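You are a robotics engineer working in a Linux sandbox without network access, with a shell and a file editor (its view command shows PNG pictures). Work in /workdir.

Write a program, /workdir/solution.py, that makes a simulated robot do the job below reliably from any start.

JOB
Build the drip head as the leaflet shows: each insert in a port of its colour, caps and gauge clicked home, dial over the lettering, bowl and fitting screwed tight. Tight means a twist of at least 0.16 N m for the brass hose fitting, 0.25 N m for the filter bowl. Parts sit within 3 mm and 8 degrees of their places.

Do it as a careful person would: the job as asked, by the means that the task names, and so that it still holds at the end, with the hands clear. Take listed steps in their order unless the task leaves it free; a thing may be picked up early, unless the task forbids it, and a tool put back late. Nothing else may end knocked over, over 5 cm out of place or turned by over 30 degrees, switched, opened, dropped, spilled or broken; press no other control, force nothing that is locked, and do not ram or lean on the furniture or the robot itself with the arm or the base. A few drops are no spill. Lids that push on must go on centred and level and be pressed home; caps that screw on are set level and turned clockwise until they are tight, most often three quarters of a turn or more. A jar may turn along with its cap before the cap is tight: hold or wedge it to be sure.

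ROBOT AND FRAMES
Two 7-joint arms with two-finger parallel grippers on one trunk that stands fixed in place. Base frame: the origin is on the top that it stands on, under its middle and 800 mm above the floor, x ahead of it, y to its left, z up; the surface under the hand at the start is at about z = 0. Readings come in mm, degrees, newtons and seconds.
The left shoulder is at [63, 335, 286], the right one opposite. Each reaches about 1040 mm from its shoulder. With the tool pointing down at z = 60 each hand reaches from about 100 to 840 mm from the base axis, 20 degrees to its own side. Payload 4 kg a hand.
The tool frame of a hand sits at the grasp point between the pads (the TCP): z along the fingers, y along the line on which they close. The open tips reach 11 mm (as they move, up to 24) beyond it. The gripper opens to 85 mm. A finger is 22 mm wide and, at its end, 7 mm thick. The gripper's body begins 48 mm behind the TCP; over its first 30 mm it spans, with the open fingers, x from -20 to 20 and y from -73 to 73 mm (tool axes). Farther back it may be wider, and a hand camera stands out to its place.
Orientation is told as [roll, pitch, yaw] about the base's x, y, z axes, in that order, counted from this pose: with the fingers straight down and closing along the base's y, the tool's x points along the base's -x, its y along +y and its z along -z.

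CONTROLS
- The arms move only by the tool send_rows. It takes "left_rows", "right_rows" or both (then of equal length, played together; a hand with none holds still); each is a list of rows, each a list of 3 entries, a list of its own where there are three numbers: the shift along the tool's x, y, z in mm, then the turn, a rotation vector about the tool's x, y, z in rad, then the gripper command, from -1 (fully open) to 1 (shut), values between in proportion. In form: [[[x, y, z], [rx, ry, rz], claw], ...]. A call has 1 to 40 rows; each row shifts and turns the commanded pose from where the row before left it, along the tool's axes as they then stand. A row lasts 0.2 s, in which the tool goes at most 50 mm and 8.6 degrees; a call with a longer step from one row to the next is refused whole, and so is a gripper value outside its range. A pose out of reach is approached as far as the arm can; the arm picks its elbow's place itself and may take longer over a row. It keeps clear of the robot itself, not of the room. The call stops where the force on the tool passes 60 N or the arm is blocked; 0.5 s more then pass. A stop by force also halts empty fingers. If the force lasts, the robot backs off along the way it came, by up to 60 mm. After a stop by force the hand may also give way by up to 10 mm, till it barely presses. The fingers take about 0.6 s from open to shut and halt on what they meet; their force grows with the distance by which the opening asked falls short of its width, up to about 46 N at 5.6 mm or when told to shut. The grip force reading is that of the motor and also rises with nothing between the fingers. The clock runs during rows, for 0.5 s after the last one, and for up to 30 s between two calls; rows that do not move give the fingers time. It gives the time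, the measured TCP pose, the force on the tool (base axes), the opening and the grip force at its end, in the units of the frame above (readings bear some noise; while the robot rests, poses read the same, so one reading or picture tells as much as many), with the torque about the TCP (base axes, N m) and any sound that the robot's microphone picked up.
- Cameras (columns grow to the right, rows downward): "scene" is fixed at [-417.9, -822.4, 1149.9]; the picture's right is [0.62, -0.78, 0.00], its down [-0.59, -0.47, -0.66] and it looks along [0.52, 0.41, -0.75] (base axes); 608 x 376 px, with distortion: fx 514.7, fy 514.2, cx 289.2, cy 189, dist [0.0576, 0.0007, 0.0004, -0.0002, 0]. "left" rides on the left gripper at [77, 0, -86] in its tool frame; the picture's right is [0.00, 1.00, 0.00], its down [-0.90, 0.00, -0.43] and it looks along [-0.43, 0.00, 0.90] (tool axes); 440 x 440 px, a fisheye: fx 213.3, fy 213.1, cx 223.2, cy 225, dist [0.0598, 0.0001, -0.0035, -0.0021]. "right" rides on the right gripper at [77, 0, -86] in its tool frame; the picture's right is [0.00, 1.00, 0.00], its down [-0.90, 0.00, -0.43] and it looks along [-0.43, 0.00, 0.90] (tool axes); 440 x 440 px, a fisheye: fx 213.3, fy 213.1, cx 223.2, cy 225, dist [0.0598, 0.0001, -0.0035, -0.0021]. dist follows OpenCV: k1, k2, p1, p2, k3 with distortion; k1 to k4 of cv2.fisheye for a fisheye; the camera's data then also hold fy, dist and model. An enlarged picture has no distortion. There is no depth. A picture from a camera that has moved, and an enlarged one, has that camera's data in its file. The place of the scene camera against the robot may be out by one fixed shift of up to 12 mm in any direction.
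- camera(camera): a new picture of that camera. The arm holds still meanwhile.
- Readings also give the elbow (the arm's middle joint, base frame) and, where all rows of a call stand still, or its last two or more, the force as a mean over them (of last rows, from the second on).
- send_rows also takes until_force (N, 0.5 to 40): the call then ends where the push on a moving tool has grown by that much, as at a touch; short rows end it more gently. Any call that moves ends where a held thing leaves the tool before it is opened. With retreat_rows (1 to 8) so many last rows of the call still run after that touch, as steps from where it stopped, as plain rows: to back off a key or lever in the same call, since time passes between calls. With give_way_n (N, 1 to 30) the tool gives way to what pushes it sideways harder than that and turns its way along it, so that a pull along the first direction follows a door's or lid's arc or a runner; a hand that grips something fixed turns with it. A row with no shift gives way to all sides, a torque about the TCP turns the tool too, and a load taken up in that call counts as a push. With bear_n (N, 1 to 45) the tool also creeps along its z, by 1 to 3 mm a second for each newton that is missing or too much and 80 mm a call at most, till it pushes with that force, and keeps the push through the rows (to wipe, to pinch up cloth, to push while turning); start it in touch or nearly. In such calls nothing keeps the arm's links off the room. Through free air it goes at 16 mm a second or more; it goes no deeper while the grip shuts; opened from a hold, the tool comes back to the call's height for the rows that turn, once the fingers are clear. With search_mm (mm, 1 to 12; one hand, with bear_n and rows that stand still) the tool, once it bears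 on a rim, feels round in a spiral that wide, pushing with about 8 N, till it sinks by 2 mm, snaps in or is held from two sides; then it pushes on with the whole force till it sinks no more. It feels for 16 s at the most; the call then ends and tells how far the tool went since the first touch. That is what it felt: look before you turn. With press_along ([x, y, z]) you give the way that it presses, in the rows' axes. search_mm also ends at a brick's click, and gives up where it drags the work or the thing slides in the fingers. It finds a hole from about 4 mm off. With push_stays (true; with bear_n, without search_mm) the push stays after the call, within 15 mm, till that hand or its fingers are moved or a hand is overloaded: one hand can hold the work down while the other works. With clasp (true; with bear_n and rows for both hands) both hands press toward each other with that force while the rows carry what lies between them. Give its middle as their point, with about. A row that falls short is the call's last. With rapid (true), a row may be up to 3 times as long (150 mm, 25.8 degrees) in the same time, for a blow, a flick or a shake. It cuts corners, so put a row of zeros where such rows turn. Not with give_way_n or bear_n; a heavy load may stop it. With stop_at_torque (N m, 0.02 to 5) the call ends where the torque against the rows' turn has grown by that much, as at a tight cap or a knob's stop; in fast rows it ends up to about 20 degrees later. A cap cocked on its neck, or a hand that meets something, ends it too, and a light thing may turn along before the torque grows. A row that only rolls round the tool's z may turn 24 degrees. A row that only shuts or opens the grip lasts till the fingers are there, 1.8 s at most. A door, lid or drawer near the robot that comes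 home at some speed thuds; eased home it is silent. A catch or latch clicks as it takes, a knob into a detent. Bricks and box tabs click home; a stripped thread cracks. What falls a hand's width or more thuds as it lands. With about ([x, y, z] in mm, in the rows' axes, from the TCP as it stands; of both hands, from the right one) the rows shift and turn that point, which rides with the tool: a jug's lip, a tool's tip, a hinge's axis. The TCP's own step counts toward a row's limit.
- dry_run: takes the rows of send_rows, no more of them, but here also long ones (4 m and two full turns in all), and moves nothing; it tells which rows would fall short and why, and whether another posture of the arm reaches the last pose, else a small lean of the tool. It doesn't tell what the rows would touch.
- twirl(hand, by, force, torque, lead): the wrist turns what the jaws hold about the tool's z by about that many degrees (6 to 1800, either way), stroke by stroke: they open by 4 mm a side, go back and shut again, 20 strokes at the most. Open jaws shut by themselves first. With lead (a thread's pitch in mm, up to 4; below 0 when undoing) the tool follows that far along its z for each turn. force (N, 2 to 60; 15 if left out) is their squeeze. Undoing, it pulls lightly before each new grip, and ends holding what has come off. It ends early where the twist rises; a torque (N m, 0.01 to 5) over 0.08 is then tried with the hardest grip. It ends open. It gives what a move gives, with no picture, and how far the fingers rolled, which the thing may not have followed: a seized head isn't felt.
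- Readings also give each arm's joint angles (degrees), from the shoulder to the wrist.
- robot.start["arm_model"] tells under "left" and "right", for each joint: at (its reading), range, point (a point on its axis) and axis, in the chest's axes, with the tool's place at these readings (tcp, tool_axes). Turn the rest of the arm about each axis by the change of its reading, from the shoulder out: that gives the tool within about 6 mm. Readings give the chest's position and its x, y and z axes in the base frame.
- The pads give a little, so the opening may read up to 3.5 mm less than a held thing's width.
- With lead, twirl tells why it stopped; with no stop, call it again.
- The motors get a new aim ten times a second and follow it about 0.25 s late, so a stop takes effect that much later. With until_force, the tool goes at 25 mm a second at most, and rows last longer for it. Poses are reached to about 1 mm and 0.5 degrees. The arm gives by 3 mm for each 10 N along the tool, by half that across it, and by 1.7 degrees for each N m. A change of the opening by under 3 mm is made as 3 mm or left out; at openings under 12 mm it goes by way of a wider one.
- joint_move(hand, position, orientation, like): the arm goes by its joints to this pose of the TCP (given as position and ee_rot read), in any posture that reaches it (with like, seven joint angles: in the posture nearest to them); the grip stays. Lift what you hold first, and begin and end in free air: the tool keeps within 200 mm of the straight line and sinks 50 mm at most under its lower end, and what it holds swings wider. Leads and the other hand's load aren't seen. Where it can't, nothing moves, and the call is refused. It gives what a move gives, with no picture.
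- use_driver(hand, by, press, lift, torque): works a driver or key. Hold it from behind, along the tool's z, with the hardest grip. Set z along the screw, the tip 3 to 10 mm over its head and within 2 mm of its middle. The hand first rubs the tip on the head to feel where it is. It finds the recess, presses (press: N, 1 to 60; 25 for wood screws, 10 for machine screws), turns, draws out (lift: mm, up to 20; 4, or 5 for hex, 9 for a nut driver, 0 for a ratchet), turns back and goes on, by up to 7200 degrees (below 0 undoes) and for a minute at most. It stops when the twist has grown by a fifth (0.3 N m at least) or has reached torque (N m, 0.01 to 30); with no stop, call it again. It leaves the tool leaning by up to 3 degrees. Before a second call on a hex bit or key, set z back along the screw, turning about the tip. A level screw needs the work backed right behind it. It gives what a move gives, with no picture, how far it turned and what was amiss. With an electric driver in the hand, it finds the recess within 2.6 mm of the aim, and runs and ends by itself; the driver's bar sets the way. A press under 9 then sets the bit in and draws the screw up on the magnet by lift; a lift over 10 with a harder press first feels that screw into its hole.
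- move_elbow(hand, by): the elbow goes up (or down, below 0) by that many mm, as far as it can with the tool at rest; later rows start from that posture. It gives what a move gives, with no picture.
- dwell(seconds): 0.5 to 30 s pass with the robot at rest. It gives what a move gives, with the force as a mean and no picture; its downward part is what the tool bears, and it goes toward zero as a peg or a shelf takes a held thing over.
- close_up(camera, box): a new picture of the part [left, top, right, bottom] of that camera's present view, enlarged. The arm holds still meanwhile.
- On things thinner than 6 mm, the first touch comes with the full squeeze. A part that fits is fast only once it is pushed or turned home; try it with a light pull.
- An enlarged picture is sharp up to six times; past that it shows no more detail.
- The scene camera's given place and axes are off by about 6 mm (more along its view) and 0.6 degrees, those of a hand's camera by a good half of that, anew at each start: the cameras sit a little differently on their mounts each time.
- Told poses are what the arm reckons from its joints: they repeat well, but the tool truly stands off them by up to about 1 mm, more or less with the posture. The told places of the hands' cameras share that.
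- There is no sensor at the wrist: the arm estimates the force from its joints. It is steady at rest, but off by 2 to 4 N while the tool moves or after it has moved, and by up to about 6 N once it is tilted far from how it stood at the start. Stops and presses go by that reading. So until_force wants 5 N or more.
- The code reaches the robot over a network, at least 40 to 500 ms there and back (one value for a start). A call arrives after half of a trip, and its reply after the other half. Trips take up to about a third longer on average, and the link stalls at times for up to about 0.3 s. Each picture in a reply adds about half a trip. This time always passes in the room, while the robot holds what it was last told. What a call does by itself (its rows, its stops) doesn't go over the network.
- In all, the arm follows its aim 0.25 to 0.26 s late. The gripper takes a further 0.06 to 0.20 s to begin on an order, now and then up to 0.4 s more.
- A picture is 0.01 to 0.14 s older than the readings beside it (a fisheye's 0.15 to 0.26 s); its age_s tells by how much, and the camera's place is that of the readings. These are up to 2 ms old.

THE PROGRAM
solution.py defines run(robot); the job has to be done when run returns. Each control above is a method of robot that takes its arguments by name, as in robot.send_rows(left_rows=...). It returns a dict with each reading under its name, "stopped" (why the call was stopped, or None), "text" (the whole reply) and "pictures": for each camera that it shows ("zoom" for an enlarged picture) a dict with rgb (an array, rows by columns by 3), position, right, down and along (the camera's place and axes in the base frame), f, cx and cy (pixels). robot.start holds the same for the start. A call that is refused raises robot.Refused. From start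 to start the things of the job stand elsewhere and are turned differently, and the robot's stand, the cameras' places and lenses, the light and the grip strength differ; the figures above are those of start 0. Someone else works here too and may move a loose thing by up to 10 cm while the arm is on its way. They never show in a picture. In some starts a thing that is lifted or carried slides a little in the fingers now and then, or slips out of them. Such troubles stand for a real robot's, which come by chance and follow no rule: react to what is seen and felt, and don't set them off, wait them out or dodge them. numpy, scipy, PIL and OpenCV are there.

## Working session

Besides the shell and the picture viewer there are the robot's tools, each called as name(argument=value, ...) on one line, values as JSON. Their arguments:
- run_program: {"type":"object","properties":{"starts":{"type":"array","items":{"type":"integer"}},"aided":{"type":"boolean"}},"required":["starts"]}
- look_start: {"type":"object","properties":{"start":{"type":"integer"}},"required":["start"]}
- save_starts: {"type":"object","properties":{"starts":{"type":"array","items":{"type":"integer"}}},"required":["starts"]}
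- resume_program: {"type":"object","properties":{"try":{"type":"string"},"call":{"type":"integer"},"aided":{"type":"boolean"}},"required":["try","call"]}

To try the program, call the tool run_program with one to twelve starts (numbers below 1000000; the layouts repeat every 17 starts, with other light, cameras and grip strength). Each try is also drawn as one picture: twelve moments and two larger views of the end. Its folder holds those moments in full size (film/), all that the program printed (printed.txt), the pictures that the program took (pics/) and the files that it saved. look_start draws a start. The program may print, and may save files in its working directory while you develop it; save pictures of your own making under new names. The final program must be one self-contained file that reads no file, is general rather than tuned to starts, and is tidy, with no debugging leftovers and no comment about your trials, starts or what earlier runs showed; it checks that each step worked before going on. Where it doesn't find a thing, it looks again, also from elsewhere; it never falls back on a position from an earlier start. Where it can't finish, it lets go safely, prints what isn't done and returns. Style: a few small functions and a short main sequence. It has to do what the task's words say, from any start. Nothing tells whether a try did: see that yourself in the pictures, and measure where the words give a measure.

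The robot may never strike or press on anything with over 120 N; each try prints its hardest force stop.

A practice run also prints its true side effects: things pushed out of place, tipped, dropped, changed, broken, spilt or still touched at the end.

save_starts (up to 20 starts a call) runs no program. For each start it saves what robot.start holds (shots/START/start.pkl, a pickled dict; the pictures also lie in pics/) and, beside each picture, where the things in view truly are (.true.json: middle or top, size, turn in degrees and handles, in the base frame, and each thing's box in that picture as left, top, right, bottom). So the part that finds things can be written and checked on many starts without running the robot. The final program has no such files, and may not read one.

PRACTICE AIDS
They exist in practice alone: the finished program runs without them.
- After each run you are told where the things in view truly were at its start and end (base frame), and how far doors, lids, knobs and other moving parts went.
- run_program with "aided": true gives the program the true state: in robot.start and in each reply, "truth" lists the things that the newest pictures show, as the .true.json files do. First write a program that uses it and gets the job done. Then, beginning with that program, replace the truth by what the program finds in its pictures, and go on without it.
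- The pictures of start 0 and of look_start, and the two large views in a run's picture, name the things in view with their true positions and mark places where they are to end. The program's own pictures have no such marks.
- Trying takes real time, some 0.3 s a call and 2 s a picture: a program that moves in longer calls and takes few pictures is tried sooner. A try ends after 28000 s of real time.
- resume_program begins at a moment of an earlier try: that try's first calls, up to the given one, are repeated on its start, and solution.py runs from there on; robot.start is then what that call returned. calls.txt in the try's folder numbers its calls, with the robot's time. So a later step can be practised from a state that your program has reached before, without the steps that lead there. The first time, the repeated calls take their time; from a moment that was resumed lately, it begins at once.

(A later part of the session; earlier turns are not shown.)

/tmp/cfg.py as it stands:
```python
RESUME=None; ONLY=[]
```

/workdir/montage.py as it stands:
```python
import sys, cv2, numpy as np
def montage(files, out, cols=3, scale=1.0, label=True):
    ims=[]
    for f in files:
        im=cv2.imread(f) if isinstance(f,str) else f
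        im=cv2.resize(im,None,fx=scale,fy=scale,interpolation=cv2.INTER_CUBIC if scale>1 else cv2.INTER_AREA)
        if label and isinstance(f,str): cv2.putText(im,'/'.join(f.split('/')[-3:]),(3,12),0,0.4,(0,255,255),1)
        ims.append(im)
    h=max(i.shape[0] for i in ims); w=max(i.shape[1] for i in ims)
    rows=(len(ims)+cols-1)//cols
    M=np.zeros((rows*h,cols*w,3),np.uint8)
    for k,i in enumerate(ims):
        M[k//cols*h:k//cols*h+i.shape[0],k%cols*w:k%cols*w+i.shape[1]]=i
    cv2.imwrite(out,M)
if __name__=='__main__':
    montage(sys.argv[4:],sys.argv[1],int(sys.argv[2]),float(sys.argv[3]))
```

run_program(starts=[0,9], aided=true)

```text
start 0: the program ran to its end; ended at 1489 s after 726 calls; force stops 0; side effects: none; picture: runs/029_start0/film.png
truly, at the start (base frame, mm): red flow insert middle [249.0, -427.0, 27.0], turned -33.0 degrees; green flow insert middle [190.0, -524.0, 14.0], turned -43.0 degrees; blue flow insert middle [400.0, -368.0, 27.0], turned 155.0 degrees; blue flow insert middle [288.0, -469.0, 27.0], turned -151.0 degrees; red flow insert middle [213.0, -480.0, 27.0], turned 80.0 degrees; green flow insert middle [379.0, -540.0, 7.0], turned -179.0 degrees; inlet strainer middle [244.0, 93.0, 27.0], turned -161.0 degrees; orange seal middle [298.0, 145.0, 24.0], turned -90.0 degrees; filter screen middle [203.0, -18.0, 38.0], turned -13.0 degrees; barbed cap middle [108.0, -423.0, 14.0], turned 23.0 degrees; barbed cap middle [205.0, -243.0, 37.0], turned -90.0 degrees; barbed cap middle [256.0, -386.0, 27.0], turned -13.0 degrees; barbed cap middle [181.0, -563.0, 14.0], turned 58.0 degrees; barbed cap middle [165.0, -466.0, 15.0], turned -102.0 degrees; barbed cap middle [141.0, -515.0, 14.0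], turned 8.0 degrees; brass hose fitting middle [167.0, 206.0, 17.0], turned -72.0 degrees
truly, at the end (base frame, mm): red flow insert middle [249.0, -427.0, 27.0], turned -33.0 degrees; green flow insert middle [119.0, -203.0, 14.0], turned 168.0 degrees; blue flow insert middle [400.0, -368.0, 27.0], turned 155.0 degrees; blue flow insert middle [288.0, -469.0, 27.0], turned -151.0 degrees; red flow insert middle [213.0, -480.0, 27.0], turned 80.0 degrees; green flow insert middle [372.0, -548.0, 14.0], turned 35.0 degrees; inlet strainer middle [304.0, -14.0, 63.0], turned -32.0 degrees; orange seal middle [298.0, -84.0, 52.0], turned -52.0 degrees; filter screen middle [298.0, -84.0, 92.0], turned 100.0 degrees; barbed cap middle [108.0, -423.0, 14.0], turned 23.0 degrees; barbed cap middle [205.0, -243.0, 37.0], turned -90.0 degrees; barbed cap middle [256.0, -386.0, 27.0], turned -13.0 degrees; barbed cap middle [181.0, -563.0, 14.0], turned 58.0 degrees; barbed cap middle [165.0, -468.0, 15.0], turned -99.0 degrees; barbed cap middle [141.0, -515.0, 14.0], turned 8.0 degrees; brass hose fitting middle [304.0, -14.0, 78.0], turned 82.0 degrees
Trying again: the manifold is not where it was.
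Trying again: the manifold is not where it was.
Trying again: the left arm cannot bring the green insert where it has to go.
Trying again: the manifold is not where it was.
Trying again: the left arm cannot bring the green insert where it has to go.
Trying again: the manifold is not where it was.
Trying again: the manifold is not where it was.
Trying again: the manifold is not where it was.
Trying again: the left arm cannot bring the green insert where it has to go.
Trying again: the right arm cannot bring the green insert where it has to go.
Trying again: the fingers did not close on the green insert.
Not done: the green insert could not be brought to its seat.

start 9: the program ran to its end; ended at 1335 s after 685 calls; force stops 0; side effects: none; picture: runs/029_start9/film.png
truly, at the start (base frame, mm): red flow insert middle [177.0, -331.0, 14.0], turned 179.0 degrees; green flow insert middle [209.0, -111.0, 27.0], turned 97.0 degrees; blue flow insert middle [372.0, -146.0, 27.0], turned 158.0 degrees; blue flow insert middle [287.0, -227.0, 27.0], turned 122.0 degrees; red flow insert middle [259.0, -327.0, 7.0], turned 96.0 degrees; green flow insert middle [227.0, -42.0, 27.0], turned 107.0 degrees; inlet strainer middle [240.0, 383.0, 27.0], turned 175.0 degrees; orange seal middle [298.0, 345.0, 24.0], turned -90.0 degrees; filter screen middle [280.0, 283.0, 38.0], turned 11.0 degrees; barbed cap middle [288.0, -169.0, 27.0], turned 39.0 degrees; barbed cap middle [203.0, 128.0, 27.0], turned -43.0 degrees; barbed cap middle [106.0, 215.0, 14.0], turned 149.0 degrees; barbed cap middle [148.0, -289.0, 14.0], turned -109.0 degrees; barbed cap middle [476.0, -364.0, 14.0], turned -23.0 degrees; barbed cap middle [173.0, -236.0, 15.0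], turned -116.0 degrees; brass hose fitting middle [238.0, 443.0, 17.0], turned 35.0 degrees
truly, at the end (base frame, mm): red flow insert middle [177.0, -331.0, 14.0], turned 179.0 degrees; green flow insert middle [209.0, -111.0, 27.0], turned 97.0 degrees; blue flow insert middle [372.0, -146.0, 27.0], turned 158.0 degrees; blue flow insert middle [287.0, -227.0, 27.0], turned 122.0 degrees; red flow insert middle [259.0, -327.0, 7.0], turned 96.0 degrees; green flow insert middle [227.0, -42.0, 27.0], turned 107.0 degrees; inlet strainer middle [53.0, 21.0, 8.0], turned -177.0 degrees; orange seal middle [298.0, 117.0, 52.0], turned -165.0 degrees; filter screen middle [280.0, 283.0, 38.0], turned 11.0 degrees; barbed cap middle [288.0, -169.0, 27.0], turned 39.0 degrees; barbed cap middle [203.0, 128.0, 27.0], turned -43.0 degrees; barbed cap middle [106.0, 215.0, 14.0], turned 149.0 degrees; barbed cap middle [148.0, -289.0, 14.0], turned -109.0 degrees; barbed cap middle [476.0, -364.0, 14.0], turned -23.0 degrees; barbed cap middle [173.0, -235.0, 15.0], turned -120.0 degrees; brass hose fitting middle [238.0, 443.0, 17.0], turned 35.0 degrees
Trying again: the left arm was stopped: stopped in row 12 (left hand): the held thing left the tool; the commanded pose is now the measured one.
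Trying again: the fingers did not close on the strainer.
Trying again: the left arm was stopped: stopped in row 6 (left hand): the held thing left the tool; the commanded pose is now the measured one.
Trying again: the strainer is not where it was seen.
Trying again: neither hand gets at the strainer.
Trying again: neither hand gets at the strainer.
Trying again: neither hand gets at the strainer.
Trying again: the strainer is not where it was seen.
Trying again: neither hand gets at the strainer.
Trying again: neither hand gets at the strainer.
Trying again: neither hand gets at the strainer.
Not done: the strainer could not be brought to its seat.
```

```bash
cd /workdir; grep -v "  found" runs/029_start0/log.txt | cut -c1-250 | head -95
```

```text
[101 153s 168r] ['green', 'red', 'blue', 'blue', 'green', 'red']
[101 153s 168r] SAVED 0
[104 194s 194r] seal [301.  145.2  24. ] seat left cost 1.8 (#0, dry 0) t0y0 > t0y45 w26 r19
[105 194s 195r]   inspect 0.87 moved 2.5 err [ 0.5 -0.4  0. ] tilt 0 #1
[107 199s 199r]   feel False went 45.4/45 side [0.2 0.  0. ] F [ 0.6 -1.7  1.1]
[112 206s 214r]   refit 0.76 by [ 0.1 -1.4 -0. ] at [298.1 -83.6  -0. ] yaw -0.46 #2
[118 214s 224r]   seated True [47.2 52.3 63.1 74.  82.6 81.7 51.1] err [ 0.1  0.4 25.5] tilt 6 #3
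[133 231s 260r]     ! None stopped in row 5 (left hand): the held thing left the tool; the commanded pose is now the measured one
[134 233s 262r]   press True leftt0y45 71.2:2 67.8:4 65.7:10 60.3:9 55.7:7 55.3:16 55.2:25 55.1:35 55.0:44 54.7:49 54.6:54 [-0.9  7.2 54.4] err [ 0.1  0.4 -0. ] tilt 0
[134 233s 262r] DONE 1 seal
[136 240s 269r] strainer [243.7  94.6  27. ] seat left cost 2.8 (#0, dry 0) t0y120 > t0y-105 w16 r7
[137 240s 269r]   inspect 0.78 moved 2.1 err [ 0.1 -0.5 -0. ] tilt 0 #4
[140 246s 273r]   feel False went 45.3/45 side [0.2 0.1 0. ] F [-1.1 -1.5  1.2]
[145 255s 286r]   held 0.71 slid [-0.5  0.2 -1. ] rot [-0.2 -0.8 -0. ] op 15.6 err [ 0.3 -0.3  0.9] tilt 0 #5
[145 255s 286r]   refit 0.75 by [-0.4  0.   0. ] at [298.3 -13.6  -0. ] yaw -1.03 #6
[149 261s 294r]   feel True went 17.4/24 side [0.3 0.8 0. ] F [0.6 0.  3.5]
[152 264s 297r]   seated True [73.4] err [ 0.3 -0.6 -0. ] tilt 0 #7
[152 264s 297r] DONE 2 strainer
[157 282s 311r] fitting [180.9 211.5  16.7] stand right cost 9.3 (#0, dry 0) t30dy17 > t60uy-75 w33.4 r7
[158 282s 311r]   inspect 0.70 moved 3.5 err [-0.9 -0.  -0.3] tilt 90 #8
[160 286s 315r] fitting [178.5 210.   16.6] stand right cost 9.1 (#0, dry 0) t30dy18 > t60uy-30 w33.4 r7
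[161 286s 316r]   inspect 0.67 moved 0.6 err [-0.5  0.2 -0.5] tilt 90 #9
[165 294s 323r]   feel True went 41.9/45 side [-0.6  0.5 -0.3] F [-0.2 -1.7  2.1]
[170 302s 335r]   held 0.69 slid [-0.2  0.6  0.5] rot [-0.3 -0.2  0.1] op 34.0 err [ 0.3  1.  -0.1] tilt 0 #10
[174 307s 341r]   feel True went 8.4/16 side [-0.5 -0.3  0. ] F [ 0.  -0.2  0.1]
[178 318s 351r] fitting [147.7 171.8  16. ] seat right cost 0.8 (#0, dry 0) t0y180 > t0y-61 w33.4 r7
[179 318s 351r]   inspect 0.69 moved 0.6 err [ 0.1  0.9 -0.1] tilt 0 #11
[183 325s 356r]   feel False went 45.5/45 side [ 0.1 -0.4 -0. ] F [ 0.4 -0.8  1.9]
[188 333s 367r]   held 0.62 slid [0.2 0.3 0.8] rot [-0.1  0.5 -0. ] op 34.0 err [ 0.7  0.  -0.8] tilt 0 #12
[188 333s 367r]   refit 0.63 by [-0.1  1.9  0. ] at [298.2 -11.7  -0. ] yaw -0.91 #13
[192 339s 376r]   feel True went 27.3/29 side [-0.2 -0.9  0. ] F [ 0.  -1.7  1.5]
[195 342s 380r]   seated True [61.1] err [0.2 1.3 2. ] tilt 0 #14
[199 349s 385r]   feel False went 30.4/30 side [-0.2  0.2  0. ] F [-0.2 -2.7  0.4]
[200 400s 493r]     twirl None {'fingers rolled': 720.0, 'strokes': 5} [[298.9, -13.0, 86.9]]
[201 443s 582r]     twirl the twist at the wrist rose to the torque asked for {'fingers rolled': 354.0, 'strokes': 5} [[298.1, -12.8, 84.8]]
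[202 445s 584r]   screw True err [-0.8  1.3  3. ] tilt 0
[202 445s 584r] DONE 3 fitting
[204 452s 590r] screen [202.9 -17.   38. ] seat right cost 0.5 (#0, dry 0) t0y-0 > t0y89 w26.9 r7
[205 452s 590r]   inspect 0.82 moved 0.3 err [-0.2  0.8  0.1] tilt 0 #15
[207 457s 594r]   feel False went 45.3/45 side [-0.1 -0.1  0. ] F [ 1.  -1.1  0.9]
[213 471s 615r]   held 0.75 slid [-0.  -0.4 -4.1] rot [ 0.  -0.1  0. ] op 26.0 err [ 0.6 -0.   0.2] tilt 0 #16
[213 471s 615r]   refit 0.62 by [0. 0. 0.] at [297.  -81.7  -0. ] yaw -0.91 #17
[213 471s 615r] >>> Trying again: the manifold is not where it was.
[219 487s 639r]   feel True went 33.8/98 side [0.1 0.  0. ] F [ 1.2 -0.3  1.6]
[236 516s 665r] screen [203.2 -16.5  38. ] seat right cost 0.6 (#0, dry 0) t0y150 > t0y-91 w26.9 r7
[237 516s 666r]   inspect 0.77 moved 0.6 err [0.7 0.2 0.2] tilt 0 #22
[239 521s 669r]   feel False went 44.4/45 side [-0.4  0.4 -0. ] F [-0.3 -1.7  3. ]
[244 529s 682r]   held 0.75 slid [0.7 0.4 0.3] rot [-0.1  0.6  0. ] op 26.0 err [-0.2  1.2 -0.5] tilt 0 #23
[244 529s 682r]   refit 0.73 by [ 2.5 -0.4  0. ] at [299.6 -82.    0. ] yaw -0.42 #24
[247 534s 689r]   feel True went 22.4/26 side [ 0.2 -0.1  0. ] F [ 1.1 -1.8  1.7]
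[250 538s 693r]   seated True [82.6] err [0.6 1.  0.6] tilt 0 #25
[250 538s 693r] DONE 4 screen
[252 544s 698r] bowl [376.2 148.3  50. ] seat right cost 0.5 (#0, dry 0) t0y-0 > t0y-150 w53.3 r7
[253 544s 698r]   inspect 0.58 moved 4.4  #26
[255 548s 702r] bowl [372.7 150.9  50.2] seat right cost 0.5 (#0, dry 0) t0y-0 > t0y-150 w53.3 r7
[256 548s 703r]   inspect 0.58 moved 0.3  #27
[260 555s 708r]   feel False went 45.2/45 side [ 0.1 -0.4  0. ] F [ 0.  -0.5  1.8]
[265 565s 723r]   held 0.36 slid [ 0.9 -0.  -0.4] rot [ 0.1  0.7 -0. ] op 54.0  #28
[265 565s 723r]   refit 0.68 by [-0.8 -0.1  0. ] at [298.8 -82.1   0. ] yaw -0.18 #29
[269 573s 733r]   feel True went 60.6/66 side [0.2 0.3 0. ] F [1.  0.3 1. ]
[272 576s 736r]   seated True [59.2]  #30
[277 584s 742r]   feel False went 30.7/30 side [0.4 0.3 0. ] F [ 0.7 -2.2 -0.2]
[278 636s 843r]     twirl None {'fingers rolled': 720.0, 'strokes': 5} [[297.3, -83.0, 113.5]]
[279 676s 936r]     twirl the twist at the wrist rose to the torque asked for {'fingers rolled': 351.0, 'strokes': 4} [[297.2, -83.1, 110.6]]
[280 678s 938r]   screw True 
[280 678s 938r] DONE 5 bowl
[282 687s 946r] green insert [ 378.4 -538.6    7. ] seat right cost 7.1 (#0, dry 0) t50uy-90 > t40dy120 w14 r7
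[283 687s 947r]   inspect 0.86 moved 1.3 err [ 0.1  0.3 -0. ] tilt 90 #31
[287 694s 952r]   feel False went 44.9/45 side [ 0.1 -0.2 -0.3] F [ 0.8 -0.3  1. ]
[292 705s 967r]   held 0.66 slid [-0.1 -0.5 -0.4] rot [ 0.4 -0.2 -0. ] op 13.6 err [-0.1 -0.   0.3] tilt 2 #32
[292 705s 967r]   refit -0.03 by [0. 0. 0.] at [ 273.1 -305.8    0. ] yaw -0.18 #33
[292 705s 967r] >>> Trying again: the manifold is not where it was.
[297 718s 985r]   feel True went 29.6/55 side [ 0.3 -0.5  0. ] F [0.8 0.  0.9]
[313 748s 1015r] green insert [ 190. -523.   14.] stand right cost 7.4 (#0, dry 0) t30dy45 > t30dy-105 w14 r7
[314 748s 1015r]   inspect 0.79 moved 0.8 err [-0.2  0.2  0. ] tilt 0 #37
[317 754s 1020r]   feel False went 44.5/45 side [ 0.8 -0.1  0.3] F [ 0.4 -1.3  2.9]
[323 767s 1038r]   held 0.75 slid [-0.3 -0.3  0.5] rot [ 0.2 -0.4 -0. ] op 14.0 err [-0.1 -0.1 -0.5] tilt 0 #38
[325 771s 1042r]   feel True went 8.4/16 side [1.  1.2 0. ] F [ 1.6 -0.2  2.1]
[331 789s 1059r] green insert [ 118.9 -202.1   14. ] seat left cost 3.3 (#0, dry 0) t0y135 > t0y-135 w14 r7
[332 789s 1060r]   inspect 0.79 moved 0.3 err [ 0.2 -0.2 -0. ] tilt 0 #39
[336 796s 1065r]   feel False went 45.3/45 side [-0.3  0.9  0. ] F [-0.9 -1.2  2.6]
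[359 800s 1085r] >>> Trying again: the left arm cannot bring the green insert where it has to go.
[364 814s 1095r]   feel True went 29.5/72 side [-0.2  0.   0. ] F [ 0.  -1.2  1.7]
[386 859s 1139r] green insert [ 380.1 -539.     7. ] seat right cost 8.2 (#2, dry 2) t50uy92 > t40dy120 w14 r7
[387 859s 1140r]   inspect 0.77 moved 0.8 err [ 0.6  1.4 -0. ] tilt 90 #44
[391 866s 1145r]   feel False went 46.2/45 side [ 0.2  0.  -0. ] F [-0.5  0.3  1.6]
[396 874s 1157r]   held 0.69 slid [ 0.2 -0.3  2.1] rot [ 0.2  0.3 -0.1] op 13.6 err [-0.4  0.8  0.4] tilt 179 #45
[396 874s 1157r]   refit 0.01 by [0. 0. 0.] at [ 273.1 -305.8    0. ] yaw -0.18 #46
[396 874s 1157r] >>> Trying again: the manifold is not where it was.
[401 884s 1170r]   feel True went 30.3/55 side [ 0.3 -0.6  0. ] F [ 1.1 -1.1  2.3]
[424 934s 1220r] green insert [ 119.2 -201.    14. ] seat left cost 3.5 (#10, dry 2) t10dy-45 > t10dy15 w14 r7
[425 934s 1221r]   inspect 0.81 moved 1.2 err [ 0.4 -0.3 -0. ] tilt 0 #51
[428 940s 1225r]   feel False went 45.8/45 side [ 0.5 -0.2  0.1] F [-0.6 -0.9  2.8]
[430 944s 1231r] >>> Trying again: the left arm cannot bring the green insert where it has to go.
[435 953s 1243r]   feel True went 29.9/71 side [-0.1  0.   0. ] F [-0.6  0.1  3.1]
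```

```bash
cd /workdir && grep -v "  found" runs/029_start9/log.txt | cut -c1-230 | head -50;  grep  "found str" runs/029_start9/log.txt; tail -3 runs/029_start9/log.txt; cat > sh.py <<'EOF'
import sys,glob
from montage import montage
d=glob.glob(f'/workdir/runs/{sys.argv[1]}*')[0]
fs=[f'{d}/d{int(n):03d}.jpg' for n in sys.argv[2:]]
montage(fs,'/workdir/v/a.png',min(3,len(fs)) if len(fs)!=4 else 2,1.0,False)
EOF
python3 sh.py 029_start0 3 16 17 28 33 39
```

```text
[103 172s 182r] ['green', 'red', 'blue', 'blue', 'green', 'red']
[103 172s 182r] SAVED 0
[107 214s 209r] seal [297.6 345.2  23.9] seat right cost 3.1 (#0, dry 0) t7uy-105 > t7uy-180 w26 r19
[108 214s 210r]   inspect 0.88 moved 0.5 err [-0.6 -0.3 -0.1] tilt 0 #1
[110 219s 214r]   feel False went 43.8/45 side [-0.1 -0.2 -0. ] F [-2.2 -0.7  1.4]
[115 228s 229r]   refit 0.86 by [ 0.8  0.1 -0. ] at [297.9 116.6  -0. ] yaw 0.10 #2
[121 235s 241r]   seated True [54.6 61.1 69.7 83.1 87.5 85.6 52.9] err [-1.1 -0.4 26.5] tilt 6 #3
[137 254s 274r]     ! None stopped in row 5 (right hand): the held thing left the tool; the commanded pose is now the measured one
[138 256s 276r]   press True rightt1y180 71.1:2 68.6:7 64.7:9 60.5:9 55.6:8 55.3:18 55.1:28 54.8:34 54.6:43 54.4:52 [-5.9 -6.5 51.9] err [-0.1 -0.4 -0. ] tilt 0
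[138 256s 276r] DONE 1 seal
[140 262s 282r] strainer [239.1 383.   27. ] stand right cost 6.7 (#0, dry 0) t10uy-135 > t10uy-15 w16 r7
[141 262s 282r]   inspect 0.90 moved 0.7 err [-0.2 -0.3 -0. ] tilt 0 #4
[143 267s 286r]   feel False went 45.9/45 side [ 0.6 -0.4  0. ] F [-2.3 -0.7  2.3]
[155 280s 305r]   held 0.74 slid [ 0.  -0.3  1.7] rot [ 0.1  0.2 -0. ] op 16.0 err [ 0.4  0.2 -1.5] tilt 0 #5
[159 286s 311r]   feel True went 10.5/16 side [ 0.1 -0.7  0. ] F [-0.5 -0.2  0.9]
[166 310s 331r] strainer [117.6 -80.6  14. ] seat left cost 3.2 (#0, dry 0) t0y180 > t0y105 w16 r7
[167 310s 332r]   inspect 0.74 moved 1.1 err [-0.1  0.1 -0. ] tilt 0 #6
[171 317s 337r]   feel False went 46.0/45 side [ 0.   0.2 -0. ] F [-1.2 -0.1  0.1]
[175 324s 344r]     ! None stopped in row 12 (left hand): the held thing left the tool; the commanded pose is now the measured one
[175 324s 344r] >>> Trying again: the left arm was stopped: stopped in row 12 (left hand): the held thing left the tool; the commanded pose is now the measured one.
[193 362s 376r] strainer [218.5  70.4  27. ] seat left cost 2.9 (#0, dry 0) t0y0 > t0y-75 w16 r7
[194 362s 377r]   inspect 0.75 moved 0.3 err [-0.4  0.7 -0. ] tilt 0 #11
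[198 369s 384r]   feel True went 40.0/45 side [-0.1 -0.3  0. ] F [-0.9  1.3  1. ]
[200 372s 388r] >>> Trying again: the fingers did not close on the strainer.
[216 414s 423r] strainer [210.9  38.3  27. ] seat left cost 2.9 (#0, dry 0) t0y-180 > t0y105 w16 r7
[217 414s 424r]   inspect 0.71 moved 0.1 err [-0.1  0.4 -0. ] tilt 0 #16
[221 421s 429r]   feel False went 44.9/45 side [ 0.4 -0.1  0. ] F [-0.5  0.7  1.2]
[225 426s 436r]     ! thud stopped in row 6 (left hand): the held thing left the tool; the commanded pose is now the measured one
[225 426s 436r] >>> Trying again: the left arm was stopped: stopped in row 6 (left hand): the held thing left the tool; the commanded pose is now the measured one.
[246 473s 475r] strainer [244.9 225.2  27. ] seat right cost 3.9 (#0, dry 0) t0y120 > t0y-75 w16 r7
[247 473s 476r]   inspect 0.22 moved -1.0 err [197.6 206.4  19. ] tilt 90 #21
[247 473s 476r] >>> Trying again: the strainer is not where it was seen.
[308 566s 592r]   noway 0 0 right hand would fall short: row 1, 2, 8, 9, 10, 11, 12 (row 1: joint 4 at its end (1 is at the shoulder); short by 90.0 mm and 0.0 degrees; another posture of the arm reaches the last pose)
[308 566s 592r] >>> Trying again: neither hand gets at the strainer.
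[368 682s 721r]   noway 0 0 right hand would fall short: row 1, 2, 8, 9, 10, 11, 12 (row 1: joint 4 at its end (1 is at the shoulder); short by 90.0 mm and 0.0 degrees; another posture of the arm reaches the last pose)
[368 682s 721r] >>> Trying again: neither hand gets at the strainer.
[428 800s 854r]   noway 0 0 right hand would fall short: row 1, 2, 8, 9, 10, 11, 12 (row 1: joint 4 at its end (1 is at the shoulder); short by 90.0 mm and 0.0 degrees; another posture of the arm reaches the last pose)
[428 800s 854r] >>> Trying again: neither hand gets at the strainer.
[490 954s 1022r] strainer [235.3 553.8   8. ] lay left cost 13.4 (#0, dry 0) t0y171 > t0y180 w16 r3.5
[491 954s 1023r]   inspect 0.39 moved -1.0 err [183.5 533.5  -0. ] tilt 90 #38
[491 954s 1023r] >>> Trying again: the strainer is not where it was seen.
[550 1041s 1146r]   noway 0 0 right hand would fall short: row 1, 2, 8, 9, 10, 11, 12 (row 1: joint 4 at its end (1 is at the shoulder); short by 90.0 mm and 0.0 degrees; another posture of the arm reaches the last pose)
[550 1041s 1146r] >>> Trying again: neither hand gets at the strainer.
[610 1158s 1286r]   noway 0 0 right hand would fall short: row 1, 2, 8, 9, 10, 11, 12 (row 1: joint 4 at its end (1 is at the shoulder); short by 90.0 mm and 0.0 degrees; another posture of the arm reaches the last pose)
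[610 1158s 1286r] >>> Trying again: neither hand gets at the strainer.
[669 1268s 1419r]   noway 0 0 right hand would fall short: row 1, 2, 8, 9, 10, 11, 12 (row 1: joint 4 at its end (1 is at the shoulder); short by 90.0 mm and 0.0 degrees; another posture of the arm reaches the last pose)
[669 1268s 1419r] >>> Trying again: neither hand gets at the strainer.
[682 1322s 1461r] >>> Not done: the strainer could not be brought to its seat.
[685 1335s 1470r] end
[103 172s 182r]   found strainer [239.1 383.   27. ] | 0.72 err [-0.9  0.  -0. ] tilt 0
[191 353s 368r]   found strainer [218.5  70.4  27. ] | 0.72 err [-0.5  0.4 -0. ] tilt 0
[214 400s 412r]   found strainer [210.9  38.3  27. ] | 0.83 err [-0.1  0.3 -0. ] tilt 0
[241 452s 459r]   found strainer [244.9 225.2  27. ] | 0.43 err [191.9 204.2  19. ] tilt 90
[308 566s 591r]   found strainer [52.8 20.2  8. ] _ 0.62 err [-0.2 -0.8 -0. ] tilt 90
[368 682s 721r]   found strainer [52.8 19.5  8. ] _ 0.55 err [-0.2 -1.5  0. ] tilt 90
[428 800s 853r]   found strainer [52.7 19.6  8. ] _ 0.50 err [-0.3 -1.4 -0. ] tilt 90
[488 918s 997r]   found strainer [235.3 553.8   8. ] _ 0.48 err [182.3 532.8   0. ] tilt 90
[550 1041s 1145r]   found strainer [52.7 19.9  8. ] _ 0.45 err [-0.3 -1.1 -0. ] tilt 90
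[610 1158s 1285r]   found strainer [ 232.1 -374.5   14. ] | 0.46 err [ 179.1 -395.5    6. ] tilt 90
[669 1268s 1418r]   found strainer [52.8 19.9  8. ] _ 0.41 err [-0.2 -1.1 -0. ] tilt 90
[669 1268s 1419r] >>> Trying again: neither hand gets at the strainer.
[682 1322s 1461r] >>> Not done: the strainer could not be brought to its seat.
[685 1335s 1470r] end
```

```bash
cd /workdir && ls && wc -l src/*.py && cat build.sh mk.sh
```

```text
__pycache__
build.sh
calib.pkl
cloud.pkl
d1.py
d2.py
d3.py
d4.py
d5.py
d6.py
ed.py
exp
found0.pkl
found1.pkl
found10.pkl
found2.pkl
found3.pkl
found4.pkl
found5.pkl
found6.pkl
found7.pkl
found8.pkl
found9.pkl
g0.py
g1.pkl
g1.py
g2.pkl
g2.py
g3.pkl
g3.py
g4.pkl
g4.py
g5.py
g6.py
geo_files.json
geofit.py
lay.py
lib0.py
mk.sh
montage.py
o0.txt
o1.txt
offl.py
p.out
pics
runs
sh.py
shots
solution.py
src
start0
t1.py
t2.py
t3.py
t4.py
t5.py
t6.py
t7.py
tools.py
v
   90 src/10_base.py
   64 src/20_outline.py
  225 src/30_arm.py
  157 src/40_sight.py
  100 src/50_world.py
  190 src/55_find.py
  147 src/60_bench.py
  177 src/65_plan.py
  236 src/70_work.py
   23 src/80_main.py
 1409 total
#!/bin/bash
# usage: build.sh main.py  (concatenates the numbered sources and the given main)
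cd /workdir; cat src/[1-8]*.py "$@" > solution.py; python3 -m py_compile solution.py
#!/bin/bash
# usage: mk.sh [state.pkl|-] [steps]   (development build with tracing)
cd /workdir; R=None; [ -n "$1" ] && [ "$1" != - ] && R="'/workdir/$1'"
echo "RESUME=$R; ONLY=[$2]" > /tmp/cfg.py; ./build.sh /tmp/cfg.py exp/dbg.py
```

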